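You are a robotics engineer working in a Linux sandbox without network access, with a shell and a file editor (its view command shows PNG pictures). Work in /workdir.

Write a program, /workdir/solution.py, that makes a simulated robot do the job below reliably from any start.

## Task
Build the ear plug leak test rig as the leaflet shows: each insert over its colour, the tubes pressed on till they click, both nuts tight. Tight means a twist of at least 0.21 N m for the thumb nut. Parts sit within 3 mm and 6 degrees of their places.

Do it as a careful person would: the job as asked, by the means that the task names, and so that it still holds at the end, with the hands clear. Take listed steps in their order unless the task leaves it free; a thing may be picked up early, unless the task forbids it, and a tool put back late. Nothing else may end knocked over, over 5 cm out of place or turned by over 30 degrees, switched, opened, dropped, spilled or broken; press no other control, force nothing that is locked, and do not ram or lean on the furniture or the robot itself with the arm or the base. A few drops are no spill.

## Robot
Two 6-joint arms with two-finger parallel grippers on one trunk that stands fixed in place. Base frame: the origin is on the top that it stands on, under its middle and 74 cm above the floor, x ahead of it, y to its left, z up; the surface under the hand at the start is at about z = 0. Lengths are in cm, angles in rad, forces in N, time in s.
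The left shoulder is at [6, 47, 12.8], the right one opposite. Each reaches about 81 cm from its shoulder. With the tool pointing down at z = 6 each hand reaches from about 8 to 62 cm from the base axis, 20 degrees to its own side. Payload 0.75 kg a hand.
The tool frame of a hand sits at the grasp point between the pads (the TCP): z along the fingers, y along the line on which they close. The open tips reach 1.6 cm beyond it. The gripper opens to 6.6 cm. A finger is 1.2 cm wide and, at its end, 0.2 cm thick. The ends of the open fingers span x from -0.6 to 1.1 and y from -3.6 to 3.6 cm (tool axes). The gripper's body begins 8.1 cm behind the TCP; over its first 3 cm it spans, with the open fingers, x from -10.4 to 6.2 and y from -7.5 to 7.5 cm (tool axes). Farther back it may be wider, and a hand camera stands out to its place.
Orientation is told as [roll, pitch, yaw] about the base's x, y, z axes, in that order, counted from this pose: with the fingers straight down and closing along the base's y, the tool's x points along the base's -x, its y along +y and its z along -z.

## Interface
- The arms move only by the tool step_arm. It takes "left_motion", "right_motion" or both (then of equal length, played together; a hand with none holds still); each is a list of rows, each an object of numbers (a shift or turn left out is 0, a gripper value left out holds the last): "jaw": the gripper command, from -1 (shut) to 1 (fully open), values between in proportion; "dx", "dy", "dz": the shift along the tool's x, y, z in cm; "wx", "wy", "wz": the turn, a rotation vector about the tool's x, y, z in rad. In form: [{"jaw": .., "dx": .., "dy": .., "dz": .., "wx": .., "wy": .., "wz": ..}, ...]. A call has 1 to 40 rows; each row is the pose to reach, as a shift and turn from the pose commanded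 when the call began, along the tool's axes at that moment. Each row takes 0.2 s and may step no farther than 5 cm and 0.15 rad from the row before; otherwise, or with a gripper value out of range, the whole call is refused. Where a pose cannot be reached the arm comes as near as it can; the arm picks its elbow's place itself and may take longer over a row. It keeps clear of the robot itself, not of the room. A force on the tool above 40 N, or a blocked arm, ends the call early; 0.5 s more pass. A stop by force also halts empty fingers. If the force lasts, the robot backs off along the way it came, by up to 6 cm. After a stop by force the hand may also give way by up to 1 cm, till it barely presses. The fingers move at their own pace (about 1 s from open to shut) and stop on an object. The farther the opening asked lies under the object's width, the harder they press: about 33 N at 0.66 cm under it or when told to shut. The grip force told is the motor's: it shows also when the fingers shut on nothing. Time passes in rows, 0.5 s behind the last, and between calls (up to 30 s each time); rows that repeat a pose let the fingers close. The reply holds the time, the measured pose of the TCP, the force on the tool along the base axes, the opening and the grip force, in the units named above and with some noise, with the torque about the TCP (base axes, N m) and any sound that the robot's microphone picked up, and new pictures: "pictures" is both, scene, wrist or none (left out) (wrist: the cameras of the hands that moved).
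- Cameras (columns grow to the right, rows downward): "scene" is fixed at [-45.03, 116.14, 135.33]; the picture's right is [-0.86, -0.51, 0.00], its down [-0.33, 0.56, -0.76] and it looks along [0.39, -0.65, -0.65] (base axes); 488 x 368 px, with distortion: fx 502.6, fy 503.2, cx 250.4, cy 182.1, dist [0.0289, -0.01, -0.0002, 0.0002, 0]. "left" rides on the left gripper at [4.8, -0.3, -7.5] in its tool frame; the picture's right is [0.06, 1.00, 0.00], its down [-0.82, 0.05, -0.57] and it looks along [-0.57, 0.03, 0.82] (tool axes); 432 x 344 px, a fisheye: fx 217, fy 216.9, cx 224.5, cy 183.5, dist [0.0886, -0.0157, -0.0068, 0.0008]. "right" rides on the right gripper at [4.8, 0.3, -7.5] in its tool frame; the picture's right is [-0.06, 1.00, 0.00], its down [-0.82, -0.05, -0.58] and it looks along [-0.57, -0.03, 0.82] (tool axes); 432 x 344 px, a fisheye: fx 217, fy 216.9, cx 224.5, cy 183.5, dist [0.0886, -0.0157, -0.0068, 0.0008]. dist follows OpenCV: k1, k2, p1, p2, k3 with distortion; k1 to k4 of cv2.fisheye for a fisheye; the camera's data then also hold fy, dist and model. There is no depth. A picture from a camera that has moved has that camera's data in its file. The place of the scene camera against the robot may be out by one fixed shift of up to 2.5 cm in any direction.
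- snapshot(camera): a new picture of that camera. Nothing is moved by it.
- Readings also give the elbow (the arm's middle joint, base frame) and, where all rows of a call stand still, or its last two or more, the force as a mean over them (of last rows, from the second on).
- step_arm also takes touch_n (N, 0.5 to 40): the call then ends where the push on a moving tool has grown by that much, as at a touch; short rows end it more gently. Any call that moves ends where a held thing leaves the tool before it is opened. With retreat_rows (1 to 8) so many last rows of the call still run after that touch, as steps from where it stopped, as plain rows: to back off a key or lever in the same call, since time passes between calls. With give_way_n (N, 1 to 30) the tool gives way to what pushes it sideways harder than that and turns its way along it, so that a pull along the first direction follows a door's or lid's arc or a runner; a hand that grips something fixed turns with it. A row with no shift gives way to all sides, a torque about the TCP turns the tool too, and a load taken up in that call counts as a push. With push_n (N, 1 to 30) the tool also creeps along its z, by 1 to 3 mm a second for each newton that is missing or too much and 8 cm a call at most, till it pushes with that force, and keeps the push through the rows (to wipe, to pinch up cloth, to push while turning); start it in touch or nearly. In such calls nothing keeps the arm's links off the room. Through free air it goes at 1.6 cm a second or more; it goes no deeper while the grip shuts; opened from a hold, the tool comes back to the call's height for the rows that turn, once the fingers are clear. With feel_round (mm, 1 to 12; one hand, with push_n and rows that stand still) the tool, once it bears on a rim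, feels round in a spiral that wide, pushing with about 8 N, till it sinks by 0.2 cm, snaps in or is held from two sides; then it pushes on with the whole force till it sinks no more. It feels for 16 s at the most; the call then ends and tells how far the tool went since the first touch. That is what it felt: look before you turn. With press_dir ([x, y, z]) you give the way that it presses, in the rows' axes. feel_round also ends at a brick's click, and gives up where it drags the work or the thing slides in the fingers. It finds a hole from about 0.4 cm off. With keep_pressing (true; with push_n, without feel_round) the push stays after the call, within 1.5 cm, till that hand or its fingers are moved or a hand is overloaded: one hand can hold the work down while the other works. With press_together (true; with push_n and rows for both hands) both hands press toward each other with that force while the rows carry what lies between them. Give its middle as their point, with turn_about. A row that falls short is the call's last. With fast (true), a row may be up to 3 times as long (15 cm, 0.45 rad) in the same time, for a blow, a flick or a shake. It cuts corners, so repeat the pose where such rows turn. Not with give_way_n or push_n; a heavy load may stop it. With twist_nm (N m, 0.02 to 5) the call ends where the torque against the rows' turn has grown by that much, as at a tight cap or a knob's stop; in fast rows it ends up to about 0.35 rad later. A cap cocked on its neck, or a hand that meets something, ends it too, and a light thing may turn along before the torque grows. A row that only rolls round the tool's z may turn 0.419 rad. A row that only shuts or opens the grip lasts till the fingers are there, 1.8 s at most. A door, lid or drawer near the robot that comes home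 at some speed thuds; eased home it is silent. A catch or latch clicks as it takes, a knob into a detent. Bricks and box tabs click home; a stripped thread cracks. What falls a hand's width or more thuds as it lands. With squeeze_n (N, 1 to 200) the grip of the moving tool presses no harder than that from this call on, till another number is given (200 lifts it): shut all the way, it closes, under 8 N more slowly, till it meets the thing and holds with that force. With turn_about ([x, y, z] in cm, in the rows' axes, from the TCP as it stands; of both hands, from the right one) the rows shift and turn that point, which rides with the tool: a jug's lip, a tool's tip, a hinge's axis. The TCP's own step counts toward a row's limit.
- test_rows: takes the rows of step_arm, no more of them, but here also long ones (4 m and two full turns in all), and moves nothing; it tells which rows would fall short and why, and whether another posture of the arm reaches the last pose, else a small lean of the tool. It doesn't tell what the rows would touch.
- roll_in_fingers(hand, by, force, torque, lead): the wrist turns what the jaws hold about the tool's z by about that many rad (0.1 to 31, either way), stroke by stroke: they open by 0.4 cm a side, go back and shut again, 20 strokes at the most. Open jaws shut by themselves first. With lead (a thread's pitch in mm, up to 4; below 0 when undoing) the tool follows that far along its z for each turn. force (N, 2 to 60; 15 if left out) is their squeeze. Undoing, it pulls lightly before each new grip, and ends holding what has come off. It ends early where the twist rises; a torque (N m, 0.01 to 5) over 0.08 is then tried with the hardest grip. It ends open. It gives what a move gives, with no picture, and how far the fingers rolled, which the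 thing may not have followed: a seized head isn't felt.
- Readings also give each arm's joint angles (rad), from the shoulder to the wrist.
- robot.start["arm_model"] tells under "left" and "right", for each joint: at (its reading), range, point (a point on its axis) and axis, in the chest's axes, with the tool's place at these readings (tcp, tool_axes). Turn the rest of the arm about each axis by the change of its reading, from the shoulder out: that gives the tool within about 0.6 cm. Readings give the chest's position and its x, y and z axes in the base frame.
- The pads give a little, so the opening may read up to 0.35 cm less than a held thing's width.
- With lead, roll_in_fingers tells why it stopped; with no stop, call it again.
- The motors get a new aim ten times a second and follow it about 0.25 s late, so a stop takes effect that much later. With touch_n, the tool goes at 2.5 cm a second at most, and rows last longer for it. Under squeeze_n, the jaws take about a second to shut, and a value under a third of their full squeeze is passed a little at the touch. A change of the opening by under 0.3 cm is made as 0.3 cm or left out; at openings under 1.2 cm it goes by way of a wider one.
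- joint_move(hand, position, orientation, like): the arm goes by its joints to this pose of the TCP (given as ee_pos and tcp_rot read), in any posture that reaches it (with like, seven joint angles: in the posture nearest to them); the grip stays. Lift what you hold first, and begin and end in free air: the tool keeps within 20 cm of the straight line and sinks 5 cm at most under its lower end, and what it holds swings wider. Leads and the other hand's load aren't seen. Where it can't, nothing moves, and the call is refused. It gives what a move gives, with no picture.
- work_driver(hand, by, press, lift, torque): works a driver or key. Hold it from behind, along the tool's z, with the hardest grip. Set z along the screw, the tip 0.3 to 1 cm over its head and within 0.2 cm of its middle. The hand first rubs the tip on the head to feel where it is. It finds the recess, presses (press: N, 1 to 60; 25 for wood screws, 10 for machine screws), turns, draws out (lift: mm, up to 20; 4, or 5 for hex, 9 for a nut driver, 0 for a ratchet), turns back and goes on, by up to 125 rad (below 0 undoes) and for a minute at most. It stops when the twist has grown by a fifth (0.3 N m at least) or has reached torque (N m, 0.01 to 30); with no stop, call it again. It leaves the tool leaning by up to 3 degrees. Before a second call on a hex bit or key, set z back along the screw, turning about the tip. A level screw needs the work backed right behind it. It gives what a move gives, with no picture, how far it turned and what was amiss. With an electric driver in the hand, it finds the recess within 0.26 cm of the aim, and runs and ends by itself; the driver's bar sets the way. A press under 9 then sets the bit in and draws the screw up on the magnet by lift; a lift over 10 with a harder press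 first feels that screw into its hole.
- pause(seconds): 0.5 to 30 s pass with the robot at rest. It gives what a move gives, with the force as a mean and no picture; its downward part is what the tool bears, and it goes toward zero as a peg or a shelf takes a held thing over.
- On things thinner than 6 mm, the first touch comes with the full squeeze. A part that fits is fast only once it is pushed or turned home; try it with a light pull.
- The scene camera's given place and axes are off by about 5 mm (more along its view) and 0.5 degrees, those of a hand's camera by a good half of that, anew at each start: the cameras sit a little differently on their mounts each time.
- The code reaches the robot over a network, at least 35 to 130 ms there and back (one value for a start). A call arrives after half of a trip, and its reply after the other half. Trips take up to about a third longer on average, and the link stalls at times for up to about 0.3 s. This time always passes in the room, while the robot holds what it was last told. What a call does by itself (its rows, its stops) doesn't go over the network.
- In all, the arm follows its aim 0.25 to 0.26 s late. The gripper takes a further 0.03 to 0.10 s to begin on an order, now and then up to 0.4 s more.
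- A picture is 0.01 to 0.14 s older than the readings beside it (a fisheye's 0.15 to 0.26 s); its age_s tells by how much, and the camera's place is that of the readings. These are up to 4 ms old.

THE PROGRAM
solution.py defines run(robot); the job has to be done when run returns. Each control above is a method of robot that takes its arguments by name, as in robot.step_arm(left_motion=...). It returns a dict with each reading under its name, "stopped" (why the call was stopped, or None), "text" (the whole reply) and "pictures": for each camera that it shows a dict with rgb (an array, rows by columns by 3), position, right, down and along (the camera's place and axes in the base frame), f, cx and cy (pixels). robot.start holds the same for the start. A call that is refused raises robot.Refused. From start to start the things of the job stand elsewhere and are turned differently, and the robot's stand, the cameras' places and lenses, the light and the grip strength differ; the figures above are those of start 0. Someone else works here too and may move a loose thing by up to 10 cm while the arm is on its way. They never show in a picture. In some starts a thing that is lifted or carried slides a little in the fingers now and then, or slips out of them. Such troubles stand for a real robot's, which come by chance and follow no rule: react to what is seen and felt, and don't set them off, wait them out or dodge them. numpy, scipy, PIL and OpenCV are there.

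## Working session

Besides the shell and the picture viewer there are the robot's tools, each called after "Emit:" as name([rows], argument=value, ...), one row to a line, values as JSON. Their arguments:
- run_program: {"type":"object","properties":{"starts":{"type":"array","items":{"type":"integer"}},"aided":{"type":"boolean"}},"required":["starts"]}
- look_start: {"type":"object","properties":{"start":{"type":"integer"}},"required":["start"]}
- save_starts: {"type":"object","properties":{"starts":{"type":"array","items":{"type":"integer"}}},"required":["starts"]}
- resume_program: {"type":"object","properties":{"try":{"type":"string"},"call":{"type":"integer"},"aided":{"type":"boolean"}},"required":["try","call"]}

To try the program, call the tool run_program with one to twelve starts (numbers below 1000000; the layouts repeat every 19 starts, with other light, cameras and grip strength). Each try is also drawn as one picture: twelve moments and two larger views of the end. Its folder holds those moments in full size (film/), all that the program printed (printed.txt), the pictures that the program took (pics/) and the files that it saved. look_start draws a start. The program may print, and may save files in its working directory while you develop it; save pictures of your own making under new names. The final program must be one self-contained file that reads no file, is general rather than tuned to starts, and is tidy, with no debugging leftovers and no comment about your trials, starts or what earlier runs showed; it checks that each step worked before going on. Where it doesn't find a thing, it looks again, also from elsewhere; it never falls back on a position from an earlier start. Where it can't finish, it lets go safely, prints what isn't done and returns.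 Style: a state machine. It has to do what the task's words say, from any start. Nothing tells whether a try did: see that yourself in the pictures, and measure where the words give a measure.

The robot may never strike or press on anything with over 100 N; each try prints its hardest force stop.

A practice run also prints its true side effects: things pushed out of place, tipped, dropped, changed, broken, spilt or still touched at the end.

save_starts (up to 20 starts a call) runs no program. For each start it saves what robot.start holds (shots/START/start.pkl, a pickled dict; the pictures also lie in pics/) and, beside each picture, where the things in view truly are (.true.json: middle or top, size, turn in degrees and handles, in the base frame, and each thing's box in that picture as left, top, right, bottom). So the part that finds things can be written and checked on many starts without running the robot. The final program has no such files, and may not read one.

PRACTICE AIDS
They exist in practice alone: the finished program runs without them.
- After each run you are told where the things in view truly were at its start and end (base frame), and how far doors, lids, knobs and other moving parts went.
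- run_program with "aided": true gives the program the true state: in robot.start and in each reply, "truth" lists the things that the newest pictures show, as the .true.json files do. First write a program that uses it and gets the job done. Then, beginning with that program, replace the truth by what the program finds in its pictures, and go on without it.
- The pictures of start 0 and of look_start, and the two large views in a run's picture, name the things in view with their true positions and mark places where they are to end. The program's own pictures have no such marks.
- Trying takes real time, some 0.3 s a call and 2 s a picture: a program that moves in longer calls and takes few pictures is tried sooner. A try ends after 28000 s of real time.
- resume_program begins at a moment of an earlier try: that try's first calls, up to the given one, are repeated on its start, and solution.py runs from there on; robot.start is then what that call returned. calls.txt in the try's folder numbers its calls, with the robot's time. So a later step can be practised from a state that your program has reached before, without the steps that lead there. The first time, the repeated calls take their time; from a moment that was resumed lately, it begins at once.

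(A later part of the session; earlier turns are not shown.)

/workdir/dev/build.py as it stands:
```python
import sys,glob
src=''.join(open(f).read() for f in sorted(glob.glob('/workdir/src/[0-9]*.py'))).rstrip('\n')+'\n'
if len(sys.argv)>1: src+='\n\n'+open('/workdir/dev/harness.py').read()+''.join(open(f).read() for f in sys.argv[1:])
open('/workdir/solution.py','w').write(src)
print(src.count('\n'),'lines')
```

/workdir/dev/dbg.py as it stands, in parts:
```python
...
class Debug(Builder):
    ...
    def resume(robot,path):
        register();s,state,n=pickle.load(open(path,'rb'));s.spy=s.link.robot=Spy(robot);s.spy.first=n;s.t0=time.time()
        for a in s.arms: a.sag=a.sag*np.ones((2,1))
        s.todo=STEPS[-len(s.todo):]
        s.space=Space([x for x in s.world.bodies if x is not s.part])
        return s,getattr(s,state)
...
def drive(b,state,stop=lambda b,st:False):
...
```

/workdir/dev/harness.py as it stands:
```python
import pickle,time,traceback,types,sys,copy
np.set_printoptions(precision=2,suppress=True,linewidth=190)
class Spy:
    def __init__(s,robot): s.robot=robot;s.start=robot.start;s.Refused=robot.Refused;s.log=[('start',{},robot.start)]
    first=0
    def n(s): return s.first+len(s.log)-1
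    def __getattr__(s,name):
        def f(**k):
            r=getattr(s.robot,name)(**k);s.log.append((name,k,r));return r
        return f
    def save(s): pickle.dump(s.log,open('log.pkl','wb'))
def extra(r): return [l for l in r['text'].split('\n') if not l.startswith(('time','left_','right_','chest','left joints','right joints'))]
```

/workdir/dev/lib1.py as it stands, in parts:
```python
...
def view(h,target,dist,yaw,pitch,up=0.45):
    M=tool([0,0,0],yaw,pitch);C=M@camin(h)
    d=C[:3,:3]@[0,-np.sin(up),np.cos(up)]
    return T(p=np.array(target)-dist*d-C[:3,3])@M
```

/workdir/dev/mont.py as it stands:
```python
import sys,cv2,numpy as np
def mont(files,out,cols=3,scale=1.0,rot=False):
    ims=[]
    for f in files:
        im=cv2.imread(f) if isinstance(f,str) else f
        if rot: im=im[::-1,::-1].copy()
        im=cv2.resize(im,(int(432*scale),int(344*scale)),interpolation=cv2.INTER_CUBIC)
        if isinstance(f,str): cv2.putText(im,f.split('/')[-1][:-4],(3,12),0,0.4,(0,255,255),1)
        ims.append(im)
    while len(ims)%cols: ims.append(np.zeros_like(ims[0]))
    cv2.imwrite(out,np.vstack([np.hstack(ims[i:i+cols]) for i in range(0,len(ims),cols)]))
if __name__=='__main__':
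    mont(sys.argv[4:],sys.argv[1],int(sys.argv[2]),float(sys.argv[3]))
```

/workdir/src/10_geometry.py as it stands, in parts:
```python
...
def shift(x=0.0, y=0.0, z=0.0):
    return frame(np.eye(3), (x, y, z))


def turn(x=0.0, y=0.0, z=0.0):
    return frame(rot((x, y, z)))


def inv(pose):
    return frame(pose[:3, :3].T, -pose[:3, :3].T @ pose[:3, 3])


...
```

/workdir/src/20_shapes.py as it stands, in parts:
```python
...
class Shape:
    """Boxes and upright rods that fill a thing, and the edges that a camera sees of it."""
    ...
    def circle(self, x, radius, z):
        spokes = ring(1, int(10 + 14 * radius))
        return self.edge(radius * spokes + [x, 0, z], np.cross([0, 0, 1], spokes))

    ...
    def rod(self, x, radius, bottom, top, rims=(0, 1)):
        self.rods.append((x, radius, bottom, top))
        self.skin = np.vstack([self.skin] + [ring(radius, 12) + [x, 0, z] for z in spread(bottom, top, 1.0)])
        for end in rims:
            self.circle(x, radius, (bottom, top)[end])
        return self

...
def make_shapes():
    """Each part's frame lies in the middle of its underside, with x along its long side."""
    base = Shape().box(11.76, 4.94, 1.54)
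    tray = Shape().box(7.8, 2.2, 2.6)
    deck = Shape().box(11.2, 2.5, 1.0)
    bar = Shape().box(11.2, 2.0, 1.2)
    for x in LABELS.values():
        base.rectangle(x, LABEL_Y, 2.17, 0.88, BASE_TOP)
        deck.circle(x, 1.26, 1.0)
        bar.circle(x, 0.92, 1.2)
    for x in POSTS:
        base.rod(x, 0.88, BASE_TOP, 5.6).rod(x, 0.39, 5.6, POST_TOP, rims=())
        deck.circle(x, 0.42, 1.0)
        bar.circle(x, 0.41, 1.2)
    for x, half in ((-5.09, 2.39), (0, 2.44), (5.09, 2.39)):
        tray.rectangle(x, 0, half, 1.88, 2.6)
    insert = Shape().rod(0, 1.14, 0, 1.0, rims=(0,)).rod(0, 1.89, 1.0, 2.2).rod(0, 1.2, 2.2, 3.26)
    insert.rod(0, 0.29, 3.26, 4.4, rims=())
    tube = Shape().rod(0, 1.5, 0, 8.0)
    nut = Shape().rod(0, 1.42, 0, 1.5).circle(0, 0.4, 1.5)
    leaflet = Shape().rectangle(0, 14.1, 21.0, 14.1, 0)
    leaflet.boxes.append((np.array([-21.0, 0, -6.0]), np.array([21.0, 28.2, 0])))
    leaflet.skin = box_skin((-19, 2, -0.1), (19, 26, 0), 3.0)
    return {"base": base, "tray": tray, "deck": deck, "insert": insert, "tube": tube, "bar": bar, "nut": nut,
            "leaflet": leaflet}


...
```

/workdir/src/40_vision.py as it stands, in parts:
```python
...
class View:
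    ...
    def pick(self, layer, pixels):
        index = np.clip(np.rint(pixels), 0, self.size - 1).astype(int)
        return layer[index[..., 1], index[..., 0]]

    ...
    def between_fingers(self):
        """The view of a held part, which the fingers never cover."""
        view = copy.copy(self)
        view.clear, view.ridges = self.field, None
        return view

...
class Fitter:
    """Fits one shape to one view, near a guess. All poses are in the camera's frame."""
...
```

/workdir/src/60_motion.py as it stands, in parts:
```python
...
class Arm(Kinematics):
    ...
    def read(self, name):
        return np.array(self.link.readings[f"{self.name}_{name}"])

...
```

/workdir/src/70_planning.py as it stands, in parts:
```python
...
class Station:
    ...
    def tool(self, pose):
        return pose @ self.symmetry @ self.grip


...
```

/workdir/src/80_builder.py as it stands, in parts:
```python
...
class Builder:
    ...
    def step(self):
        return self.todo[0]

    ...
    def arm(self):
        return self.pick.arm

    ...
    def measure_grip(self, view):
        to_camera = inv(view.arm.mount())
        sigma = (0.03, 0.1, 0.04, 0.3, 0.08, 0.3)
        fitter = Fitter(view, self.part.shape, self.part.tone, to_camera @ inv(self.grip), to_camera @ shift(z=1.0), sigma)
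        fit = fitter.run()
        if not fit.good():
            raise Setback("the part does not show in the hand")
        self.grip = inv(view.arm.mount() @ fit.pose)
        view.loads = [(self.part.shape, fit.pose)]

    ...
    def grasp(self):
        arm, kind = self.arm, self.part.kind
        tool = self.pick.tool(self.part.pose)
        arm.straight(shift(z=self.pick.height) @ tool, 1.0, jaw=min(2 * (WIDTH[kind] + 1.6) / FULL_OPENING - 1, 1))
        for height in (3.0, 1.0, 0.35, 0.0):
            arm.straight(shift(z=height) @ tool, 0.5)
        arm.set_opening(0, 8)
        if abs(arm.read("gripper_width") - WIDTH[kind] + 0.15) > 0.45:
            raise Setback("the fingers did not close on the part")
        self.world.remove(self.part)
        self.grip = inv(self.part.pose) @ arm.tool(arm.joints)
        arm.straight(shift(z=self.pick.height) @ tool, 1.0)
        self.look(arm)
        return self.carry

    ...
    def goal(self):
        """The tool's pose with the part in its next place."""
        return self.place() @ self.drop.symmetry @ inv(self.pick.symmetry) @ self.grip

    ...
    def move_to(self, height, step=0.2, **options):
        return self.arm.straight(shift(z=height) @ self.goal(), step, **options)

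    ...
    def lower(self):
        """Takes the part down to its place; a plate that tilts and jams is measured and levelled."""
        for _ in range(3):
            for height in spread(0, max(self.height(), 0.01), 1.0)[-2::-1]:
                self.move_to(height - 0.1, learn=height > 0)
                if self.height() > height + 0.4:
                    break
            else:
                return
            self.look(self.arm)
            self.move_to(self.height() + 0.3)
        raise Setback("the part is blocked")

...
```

```bash
cd /workdir && python - <<'EOF'
p='src/20_shapes.py';s=open(p).read()
s=s.replace('''    insert = Shape().rod(0, 1.14, 0, 1.0, rims=(0,)).rod(0, 1.89, 1.0, 2.2).rod(0, 1.2, 2.2, 3.26)
    insert.rod(0, 0.29, 3.26, 4.4, rims=())
''','''    insert = Shape().rod(0, 1.11, 0, 1.0, rims=(0,)).rod(0, 1.905, 1.0, 2.2).rod(0, 1.215, 2.2, 3.21, rims=(1,))
    insert.circle(0, 1.225, 2.64).circle(0, 1.225, 2.82).circle(0, 0.78, 3.39).rod(0, 0.28, 3.39, 4.4, rims=())
''');open(p,'w').write(s)
p='src/80_builder.py';s=open(p).read()
s=s.replace('''        sigma = (0.03, 0.1, 0.04, 0.3, 0.08, 0.3)
        fitter = Fitter(view, self.part.shape, self.part.tone, to_camera @ inv(self.grip), to_camera @ shift(z=1.0), sigma)
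''','''        held = inv(self.grip)
        centred = shift(held[0, 3], 0, held[2, 3]) @ turn(y=np.arctan2(held[0, 2], held[2, 2]))
        fitter = Fitter(view.between_fingers(), self.part.shape, self.part.tone, to_camera @ centred,
                        to_camera @ shift(z=1.0), (0.01, 0.1, 0.01, 0.3, 0.05, 0.3))
''')
s=s.replace("self.grip = inv(self.part.pose) @ arm.tool(arm.joints)","self.grip = inv(self.part.pose @ self.pick.symmetry) @ arm.tool(arm.joints)")
s=s.replace("self.drop.symmetry @ inv(self.pick.symmetry) @ self.grip","self.drop.symmetry @ self.grip")
s=s.replace("self.move_to(height - 0.1, learn=height > 0)","self.move_to(max(height, 0.05), learn=height > 0)")
open(p,'w').write(s)
EOF
cat > dev/e4.py <<'EOF'
def run(robot):
    b,st=Debug.resume(robot,'/workdir/runs/020_start19/state127.pkl');Debug.verbose=False
    drive(b,st,lambda b,st:b.step.kind=='tube' and st.__name__=='seat')
EOF
python dev/build.py dev/dbg.py dev/e4.py
```

```text
1471 lines
```

Emit:
resume_program(try="020_start19", call=127)

```text
start 19: the program ran to its end; ended at 603 s after 96 calls; force stops 0; side effects: leak tube2 is still touched; picture: runs/022_start19/film.png
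truly, at the start (base frame, cm): leak rig base middle [32.3, -1.0, 9.5], turned -80.0 degrees; drip tray middle [17.8, 3.5, 1.3], turned -78.0 degrees; deck plate middle [35.0, 16.0, 0.5], turned 0.0 degrees; canal insert middle [6.1, -7.5, 2.2], turned -169.0 degrees; canal insert middle [27.0, -17.4, 2.2], turned -14.0 degrees; canal insert middle [36.4, 26.8, 2.2], turned -58.0 degrees; clamp bar middle [41.6, -35.2, 0.6], turned 74.0 degrees; water tube middle [45.5, 7.4, 1.5], turned 37.0 degrees; water tube middle [45.1, -2.0, 1.5], turned -97.0 degrees; water tube middle [17.5, -37.2, 1.5], turned 165.0 degrees; thumb nut middle [29.2, 24.5, 0.8], turned 117.0 degrees; thumb nut middle [12.8, 17.3, 0.8], turned -146.0 degrees; teal swim shirt middle [33.3, 62.0, 3.0], its own corners (two of the hem, then the upper outer ends) [[25.6, 64.1, 0.2], [32.2, 59.1, 0.5], [32.1, 53.4, 0.1], [27.8, 70.9, 0.1]], the middle of its top edge [43.2, 59.5, 0.9], 18% lying open
truly, at the end (base frame, cm): leak rig base middle [32.3, -1.0, 9.5], turned -80.0 degrees; drip tray middle [32.2, -1.1, 2.9], turned -80.0 degrees; deck plate middle [32.3, -1.0, 6.1], turned 100.0 degrees; canal insert middle [31.4, 4.1, 7.8], turned 162.0 degrees; canal insert middle [32.3, -1.0, 7.8], turned -2.0 degrees; canal insert middle [33.2, -6.1, 7.8], turned -99.0 degrees; clamp bar middle [41.6, -35.2, 0.6], turned 74.0 degrees; water tube middle [45.5, 7.4, 1.5], turned 37.0 degrees; water tube middle [45.1, -2.0, 1.5], turned -97.0 degrees; water tube middle [17.6, -37.1, 6.9], turned 166.0 degrees; thumb nut middle [29.2, 24.5, 0.8], turned 117.0 degrees; thumb nut middle [12.8, 17.3, 0.8], turned -146.0 degrees
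#127 t370/1 approach blue insert
   #131 look in
#131 t388/10 grasp blue insert
   #139 look n grip d [ 0.1  0.4 -0.  -1.4  0.   1.7]
#139 t406/21 carry blue insert
   #141 look tn miss [[-0.23, -0.84, 3.53]] Fz -1.6
   #143 look tn miss [[0.7, 0.43, 3.38]] Fz 0.8
#143 t416/30 seat blue insert
   #153 look tn miss [[0.68, -1.11, 0.48]] Fz -1.1
#154 t430/41 release blue insert
   #157 look tn
#157 t436/46 plan orange insert
    right [ 27.18 -17.44   2.33] cost 0.8 2.6 tilt -12 h 5.5 3.5 
#157 t436/48 approach orange insert
   #160 look bi
#160 t447/54 grasp orange insert
   #168 look b grip d [-0.2  1.1  0.1 -1.1  0.8  0.7]
#168 t467/65 carry orange insert
   #170 look bltt
   #172 look bltti miss [[1.1, -1.56, 3.33]] Fz -1.3
#172 t479/77 seat orange insert
   #178 look tti miss [[0.11, -0.6, 0.61]] Fz -0.6
#179 t490/88 release orange insert
   #182 look btti
#182 t496/93 plan green insert
    left [36.42 26.76  2.33] cost 0.7 2.8 tilt -12 h 5.5 3.5 
#182 t496/94 approach green insert
   #186 look bltin
#186 t514/104 grasp green insert
   #194 look bn
#194 t533/115 carry green insert
   #196 look bbt miss [[-0.98, -0.67, 3.53]] Fz -4.0
   #198 look bbt miss [[-0.94, -0.36, 3.42]] Fz 3.4
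#198 t544/126 seat green insert
   #207 look bt miss [[0.45, -0.03, 0.87]] Fz 0.7
#208 t557/139 release green insert
   #211 look bbt
#211 t563/144 plan tube at x = -5.2
    right [ 17.75 -37.34   1.5 ] cost 0.8 1.1 tilt -58 h 5.5 3.6 
#211 t563/148 approach tube at x = -5.2
   #215 look bt
#215 t584/158 grasp tube at x = -5.2
Traceback (most recent call last):
  File "solution.py", line 1465, in drive
    st=state;state=state()
                   ~~~~~^^
  File "solution.py", line 1296, in grasp
    self.look(arm)
    ~~~~~~~~~^^^^^
  File "solution.py", line 1453, in look
    try: shown=super().look(arm)
               ~~~~~~~~~~~~^^^^^
  File "solution.py", line 1200, in look
    self.measure_grip(view)
    ~~~~~~~~~~~~~~~~~^^^^^^
  File "solution.py", line 1211, in measure_grip
    raise Setback("the part does not show in the hand")
<run_path>.Setback: the part does not show in the hand
```

```bash
cd /workdir && python dev/mont.py dev/m.png 2 2 runs/022_start19/v{215,223}.jpg
```

```text
(no output)
```

View /workdir/dev/m.png

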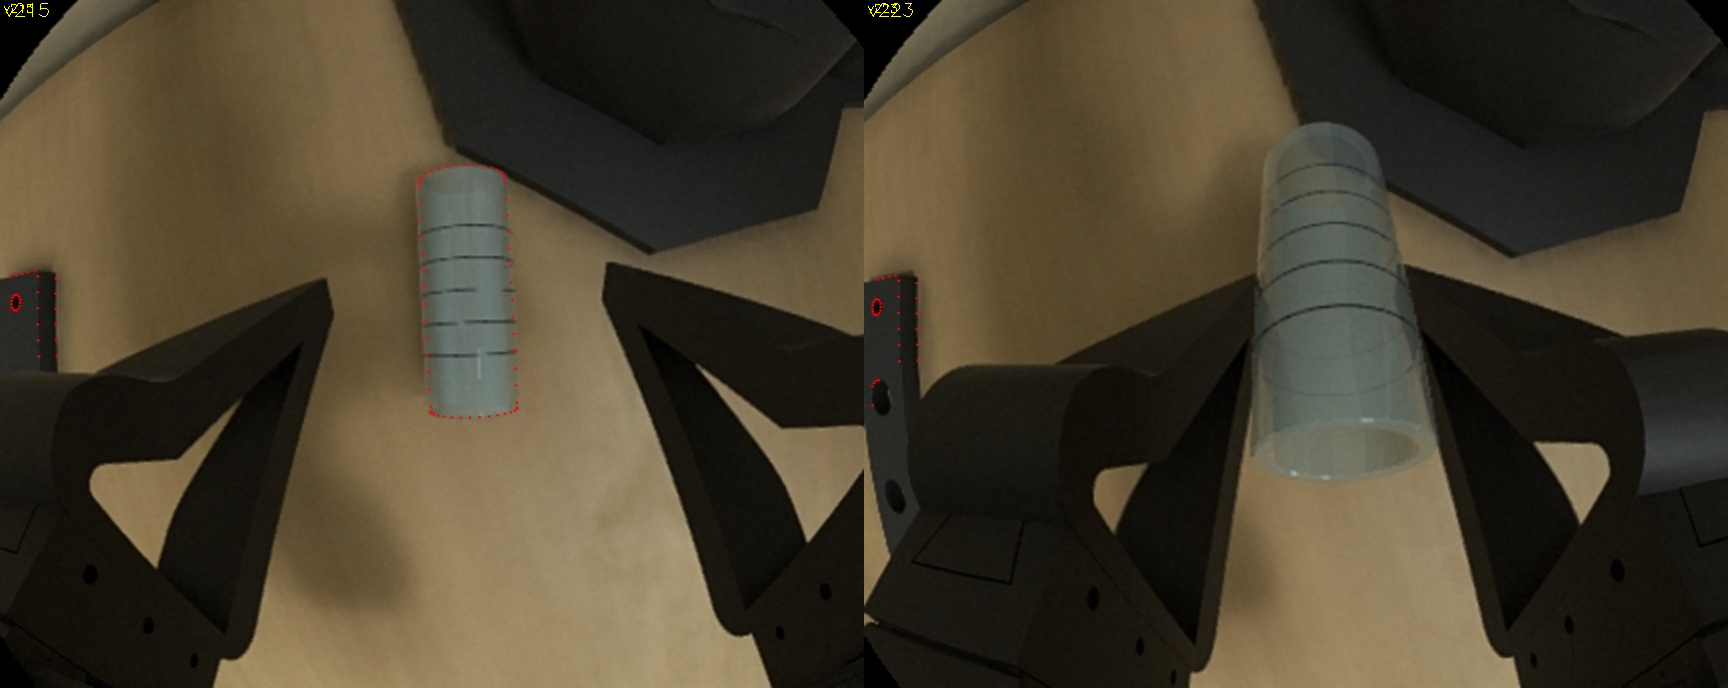

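```bash
cd /workdir && wc -l src/*.py dev/*.py && cat src/10_geometry.py src/20_shapes.py src/30_kinematics.py
```

```text
    94 src/10_geometry.py
   141 src/20_shapes.py
    85 src/30_kinematics.py
   207 src/40_vision.py
   236 src/50_world.py
   164 src/60_motion.py
   193 src/70_planning.py
   274 src/80_builder.py
     6 dev/a1.py
     9 dev/an2.py
     8 dev/an3.py
    35 dev/ba.py
    36 dev/boxcam.py
     5 dev/build.py
    36 dev/cols.py
    12 dev/crop.py
    62 dev/dbg.py
    25 dev/e1.py
    22 dev/e2.py
     3 dev/e3.py
     3 dev/e4.py
   143 dev/geo.py
    19 dev/grip.py
    12 dev/harness.py
    28 dev/kin0.py
    34 dev/kinfit.py
    31 dev/lib0.py
    88 dev/lib1.py
    15 dev/load.py
    13 dev/mont.py
    20 dev/ortho.py
    17 dev/replay.py
    14 dev/room.py
    25 dev/sag.py
    18 dev/sag2.py
    20 dev/st.py
    14 dev/t1.py
    38 dev/t2.py
    29 dev/t3.py
    14 dev/t4.py
    40 dev/t5.py
    14 dev/t6.py
    10 dev/t7.py
    29 dev/t8.py
    36 dev/truthcams.py
    28 dev/x1.py
    27 dev/x2.py
    15 dev/x3.py
    32 dev/x4.py
  2479 total
"""Builds the ear plug leak test rig: tray, deck, inserts, tubes, clamp bar, thumb nuts.

The hand cameras fit outline models of the parts; the same fits calibrate both arms. Every part
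goes through one state machine: find, plan, grasp, carry, seat, release, check.
Lengths are in cm, angles in rad, forces in N. Poses are 4 x 4 matrices in the base frame.
"""
import copy
import itertools
from dataclasses import dataclass, field

import cv2
import numpy as np
from scipy.ndimage import map_coordinates
from scipy.sparse.csgraph import dijkstra
from scipy.spatial.transform import Rotation


# ---------------------------------------------------------------------------------- geometry

def rot(vector):
    return cv2.Rodrigues(np.asarray(vector, float))[0]


def frame(rotation, position=(0, 0, 0)):
    pose = np.eye(4)
    pose[:3, :3], pose[:3, 3] = rotation, position
    return pose


def shift(x=0.0, y=0.0, z=0.0):
    return frame(np.eye(3), (x, y, z))


def turn(x=0.0, y=0.0, z=0.0):
    return frame(rot((x, y, z)))


def inv(pose):
    return frame(pose[:3, :3].T, -pose[:3, :3].T @ pose[:3, 3])


def apply(pose, points):
    return points @ pose[:3, :3].T + pose[:3, 3]


def twist(six):
    """The pose for a rotation vector followed by a position."""
    return frame(rot(six[:3]), six[3:])


def untwist(pose):
    return np.r_[Rotation.from_matrix(pose[:3, :3]).as_rotvec(), pose[:3, 3]]


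def adjoint(pose):
    """Carries small twists from the frame of a pose to the frame that it is given in."""
    x, y, z = pose[:3, 3]
    out = np.zeros((6, 6))
    out[:3, :3] = out[3:, 3:] = pose[:3, :3]
    out[3:, :3] = np.array([[0, -z, y], [z, 0, -x], [-y, x, 0]]) @ pose[:3, :3]
    return out


def norm(vectors):
    return np.linalg.norm(vectors, axis=-1)


def unit(vectors):
    return vectors / (norm(vectors)[..., None] + 1e-12)


def spread(low, high, step):
    return np.linspace(low, high, int(np.ceil((high - low) / step)) + 1)


def box_skin(low, high, step):
    """Points on the faces of a box."""
    grid = np.stack(np.meshgrid(*[spread(a, b, step) for a, b in zip(low, high)]), -1).reshape(-1, 3)
    return grid[(np.isclose(grid, low) | np.isclose(grid, high)).any(1)]


def ring(radius, count):
    angle = np.arange(count) * 2 * np.pi / count
    return radius * np.c_[np.cos(angle), np.sin(angle), 0 * angle]


DOWN = turn(y=np.pi)


def pointing_down(position, yaw=0.0, pitch=0.0):
    """A tool pose. At yaw 0 the camera looks along x; a pitch swings the fingers that way too."""
    return shift(*position) @ turn(z=yaw) @ turn(y=-pitch) @ DOWN


# ------------------------------------------------------------------------------------ shapes

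class Shape:
    """Boxes and upright rods that fill a thing, and the edges that a camera sees of it."""

    def __init__(self):
        self.boxes, self.rods = [], []
        self.points, self.tangents = np.zeros((0, 3)), np.zeros((0, 3))
        self.skin = np.zeros((0, 3))

    def edge(self, points, tangents):
        self.points = np.vstack([self.points, points])
        self.tangents = np.vstack([self.tangents, np.broadcast_to(tangents, points.shape)])
        return self

    def rectangle(self, x, y, half_x, half_y, z):
        for side in (-1, 1):
            along, across = spread(0.3 - half_x, half_x - 0.3, 0.8), spread(0.3 - half_y, half_y - 0.3, 0.6)
            self.edge(np.outer(along, [1, 0, 0]) + [x, y + side * half_y, z], [1, 0, 0])
            self.edge(np.outer(across, [0, 1, 0]) + [x + side * half_x, y, z], [0, 1, 0])
        return self

    def circle(self, x, radius, z):
        spokes = ring(1, int(10 + 14 * radius))
        return self.edge(radius * spokes + [x, 0, z], np.cross([0, 0, 1], spokes))

    def box(self, half_x, half_y, top):
        low, high = np.array([-half_x, -half_y, 0]), np.array([half_x, half_y, top])
        self.boxes.append((low, high))
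        self.skin = np.vstack([self.skin, box_skin(low, high, 1.0)])
        return self.rectangle(0, 0, half_x, half_y, 0).rectangle(0, 0, half_x, half_y, top)

    def rod(self, x, radius, bottom, top, rims=(0, 1)):
        self.rods.append((x, radius, bottom, top))
        self.skin = np.vstack([self.skin] + [ring(radius, 12) + [x, 0, z] for z in spread(bottom, top, 1.0)])
        for end in rims:
            self.circle(x, radius, (bottom, top)[end])
        return self

    def outline(self, eye):
        """Edge points and their directions, with the flanks of the rods as seen from the eye."""
        points = [self.points]
        for x, radius, bottom, top in self.rods:
            bearing = np.arctan2(eye[1], eye[0] - x)
            opening = np.arccos(radius / max(np.hypot(eye[0] - x, eye[1]), radius))
            heights = np.outer(spread(bottom + 0.2, top - 0.2, 0.6), [0, 0, 1])
            for angle in (bearing - opening, bearing + opening):
                points.append(heights + [x + radius * np.cos(angle), radius * np.sin(angle), 0])
        points = np.vstack(points)
        return points, np.vstack([self.tangents, np.tile([0, 0, 1], (len(points) - len(self.points), 1))])

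    def hides(self, eye, points, grow=-0.04):
        """Which of the points the thing covers, seen from the eye."""
        rays = points - eye
        rays = np.where(abs(rays) < 1e-9, 1e-9, rays)
        hidden = np.zeros(len(points), bool)
        for low, high in self.boxes:
            a, b = (low - grow - eye) / rays, (high + grow - eye) / rays
            hidden |= np.maximum(np.minimum(a, b).max(1), 0) < np.minimum(np.maximum(a, b).min(1), 1)
        for x, radius, bottom, top in self.rods:
            origin, square = eye[:2] - [x, 0], (rays[:, :2] ** 2).sum(1)
            middle = -rays[:, :2] @ origin / square
            half = np.sqrt(np.maximum(middle ** 2 - (origin @ origin - (radius + grow) ** 2) / square, 0))
            a, b = (bottom - grow - eye[2]) / rays[:, 2], (top + grow - eye[2]) / rays[:, 2]
            enter, leave = np.maximum(middle - half, np.minimum(a, b)), np.minimum(middle + half, np.maximum(a, b))
            hidden |= np.maximum(enter, 0) < np.minimum(leave, 1)
        return hidden

    def distance(self, points):
        """Signed distance of each point from the thing."""
        excess = [abs(points - (low + high) / 2) - (high - low) / 2 for low, high in self.boxes]
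        excess += [np.c_[np.hypot(points[:, 0] - x, points[:, 1]) - radius,
                         abs(points[:, 2] - (bottom + top) / 2) - (top - bottom) / 2]
                   for x, radius, bottom, top in self.rods]
        return np.min([norm(np.maximum(e, 0)) + np.minimum(e.max(1), 0) for e in excess], axis=0)


POSTS = (-9.8, 9.8)
POST_TOP, THREAD_END = 19.0, 16.6
LABELS = {"blue": -5.2, "orange": 0.0, "green": 5.2}
LABEL_Y, BASE_TOP = -3.94, 1.6


def make_shapes():
    """Each part's frame lies in the middle of its underside, with x along its long side."""
    base = Shape().box(11.76, 4.94, 1.54)
    tray = Shape().box(7.8, 2.2, 2.6)
    deck = Shape().box(11.2, 2.5, 1.0)
    bar = Shape().box(11.2, 2.0, 1.2)
    for x in LABELS.values():
        base.rectangle(x, LABEL_Y, 2.17, 0.88, BASE_TOP)
        deck.circle(x, 1.26, 1.0)
        bar.circle(x, 0.92, 1.2)
    for x in POSTS:
        base.rod(x, 0.88, BASE_TOP, 5.6).rod(x, 0.39, 5.6, POST_TOP, rims=())
        deck.circle(x, 0.42, 1.0)
        bar.circle(x, 0.41, 1.2)
    for x, half in ((-5.09, 2.39), (0, 2.44), (5.09, 2.39)):
        tray.rectangle(x, 0, half, 1.88, 2.6)
    insert = Shape().rod(0, 1.11, 0, 1.0, rims=(0,)).rod(0, 1.905, 1.0, 2.2).rod(0, 1.215, 2.2, 3.21, rims=(1,))
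    insert.circle(0, 1.225, 2.64).circle(0, 1.225, 2.82).circle(0, 0.78, 3.39).rod(0, 0.28, 3.39, 4.4, rims=())
    tube = Shape().rod(0, 1.5, 0, 8.0)
    nut = Shape().rod(0, 1.42, 0, 1.5).circle(0, 0.4, 1.5)
    leaflet = Shape().rectangle(0, 14.1, 21.0, 14.1, 0)
    leaflet.boxes.append((np.array([-21.0, 0, -6.0]), np.array([21.0, 28.2, 0])))
    leaflet.skin = box_skin((-19, 2, -0.1), (19, 26, 0), 3.0)
    return {"base": base, "tray": tray, "deck": deck, "insert": insert, "tube": tube, "bar": bar, "nut": nut,
            "leaflet": leaflet}


SHAPES = make_shapes()

# Cross sections of a finger along the tool's z: z, x from, x to, y from, y to (y from the pad).
FINGER = np.array([[1.7, -0.4, 0.7, 0.0, 0.22], [0.0, -0.95, 1.1, 0.12, 0.87], [-2.0, -1.5, 1.62, 0.25, 1.52],
                   [-4.0, -2.15, 2.1, 0.4, 2.2], [-5.3, -2.55, 2.9, 0.45, 2.65], [-6.4, -2.1, 2.1, 0.5, 2.6],
                   [-8.1, -1.9, 2.0, 0.5, 2.65]])
# The rest of the hand: rail, motor, bracket and its box, camera, wrist.
HAND_BOXES = [((-3.6, -7.5, -10.6), (2.7, 7.5, -8.1)), ((-4.0, -3.2, -13.6), (2.0, 3.2, -10.6)),
              ((-7.0, -2.0, -13.5), (-4.0, 2.0, -10.8)), ((-11.2, -2.7, -13.5), (-7.0, 2.7, -9.6)),
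              ((2.7, -1.0, -9.2), (6.2, 1.0, -6.9)), ((-3.6, -3.6, -22.0), (3.6, 3.6, -13.6))]
HAND_SKIN = np.vstack([box_skin(low, high, 1.3) for low, high in HAND_BOXES])


def finger_sections():
    """Points round each cross section of one finger, from the tip back."""
    sections = []
    for z in spread(FINGER[-1, 0], FINGER[0, 0], 0.7)[::-1]:
        x0, x1, y0, y1 = (np.interp(-z, -FINGER[:, 0], FINGER[:, k]) for k in range(1, 5))
        sections.append([(x, y, z) for x in np.linspace(x0, x1, 5) for y in (y0, y1)])
    return np.array(sections)


FINGER_SECTIONS = finger_sections()


def fingers(opening):
    """The sections of both fingers in the tool's frame."""
    one = FINGER_SECTIONS + [0, opening / 2, 0]
    return np.array([one, one * [1, -1, 1]])


# -------------------------------------------------------------------------------- kinematics

UPPER_ARM, FOREARM, HAND_LENGTH = np.array([5.96, 0.0, 30.0]), 30.0, 19.97
JOINT_LOW = np.array([-3.05, -1.81, 0.035, -3.05, 0.12, -3.05])
JOINT_HIGH = np.array([3.05, 1.22, 3.1, 3.05, 2.199, 3.05])
# Expected size of the errors: six joint offsets, the camera's mount, the shoulder's place.
CALIBRATION_SIGMA = np.array([0.02, 0.012, 0.012, 0.05, 0.04, 0.04,
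                              0.006, 0.006, 0.006, 0.3, 0.3, 0.45,
                              0.002, 0.002, 0.002, 0.5, 0.3, 0.3])


class Kinematics:
    """One arm: where its readings say it is, and where it truly is after calibration."""

    def __init__(self, name):
        self.name = name
        self.side = 1 if name == "left" else -1
        self.shoulder = np.array([6.0, 47.0 * self.side, 12.8])
        self.errors = np.zeros(18)
        self.mounts = []  # the camera's place on the tool, as each picture gave it
        self.mount_doubt = 22  # pixels by which the fingers may show off their place

    def read_joints(self, reply):
        attitude = Rotation.from_euler("xyz", reply[self.name + "_tcp_rot"]).as_matrix()
        pose = frame(attitude, reply[self.name + "_ee_pos"] - self.shoulder) @ DOWN
        joints = self.nominal_joints(pose)
        told = np.delete(reply[self.name + "_joint angles"], 2)
        return told if joints is None or abs(joints - told).max() > 0.01 else (joints + told) / 2

    def links(self, joints):
        """The frame behind each joint and then the tool's, from the shoulder."""
        hand = -self.side
        steps = [turn(z=hand * joints[0]), turn(y=joints[1]), frame(rot((0, joints[2], 0)), UPPER_ARM),
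                 frame(rot((0, 0, hand * joints[3])), (0, 0, FOREARM)), turn(y=joints[4]),
                 turn(z=hand * joints[5]), shift(z=HAND_LENGTH)]
        return list(itertools.accumulate(steps, np.matmul))

    def nominal_tool(self, joints):
        return shift(*self.shoulder) @ self.links(joints)[-1]

    def nominal_joints(self, pose):
        """Joint angles for a pose that is given from the shoulder, or None out of reach."""
        upper, bend = norm(UPPER_ARM), np.arctan2(UPPER_ARM[0], UPPER_ARM[2])
        wrist = pose[:3, 3] - HAND_LENGTH * pose[:3, 2]
        cosine = (wrist @ wrist - upper ** 2 - FOREARM ** 2) / (2 * upper * FOREARM)
        if abs(cosine) > 1:
            return None
        elbow, bearing = np.arccos(cosine), np.arctan2(wrist[1], wrist[0])
        lean = np.arctan2(np.hypot(*wrist[:2]), wrist[2]) - np.arctan2(FOREARM * np.sin(elbow), upper + FOREARM * cosine)
        rest = (rot((0, 0, bearing)) @ rot((0, lean + elbow, 0))).T @ pose[:3, :3]
        hand = -self.side
        return np.array([hand * bearing, lean - bend, elbow + bend, hand * np.arctan2(rest[1, 2], rest[0, 2]),
                         np.arccos(np.clip(rest[2, 2], -1, 1)), hand * np.arctan2(rest[2, 1], -rest[2, 0])])

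    def root(self):
        return shift(*self.shoulder) @ twist(self.errors[12:])

    def mount(self):
        return twist(np.mean(self.mounts, axis=0)) @ twist(self.errors[6:12])

    def true_links(self, joints):
        return self.root() @ np.array(self.links(joints + self.errors[:6]))

    def tool(self, joints):
        return self.true_links(joints)[-1]

    def joints_for(self, pose, margin=0.05):
        """The readings at which the tool is truly at the pose, or None."""
        joints = self.nominal_joints(inv(self.root()) @ pose)
        if joints is None:
            return None
        joints = joints - self.errors[:6]
        inside = np.all(joints > JOINT_LOW + margin) and np.all(joints < JOINT_HIGH - margin)
        return joints if inside and joints[2] > 0.3 + margin else None

    def camera(self, joints, mount):
        """The camera's pose, and its twist in the base frame for each calibration value."""
        links = self.true_links(joints)
        pose = links[-1] @ mount @ twist(self.errors[6:12])
        about = np.array([2, 1, 1, 2, 1, 2])
        axes = links[np.arange(6), :3, about] * np.where(about == 2, -self.side, 1)[:, None]
        by_joint = np.c_[axes, np.cross(links[:6, :3, 3], axes)].T
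        return pose, np.hstack([by_joint, adjoint(pose), adjoint(self.root())])
```

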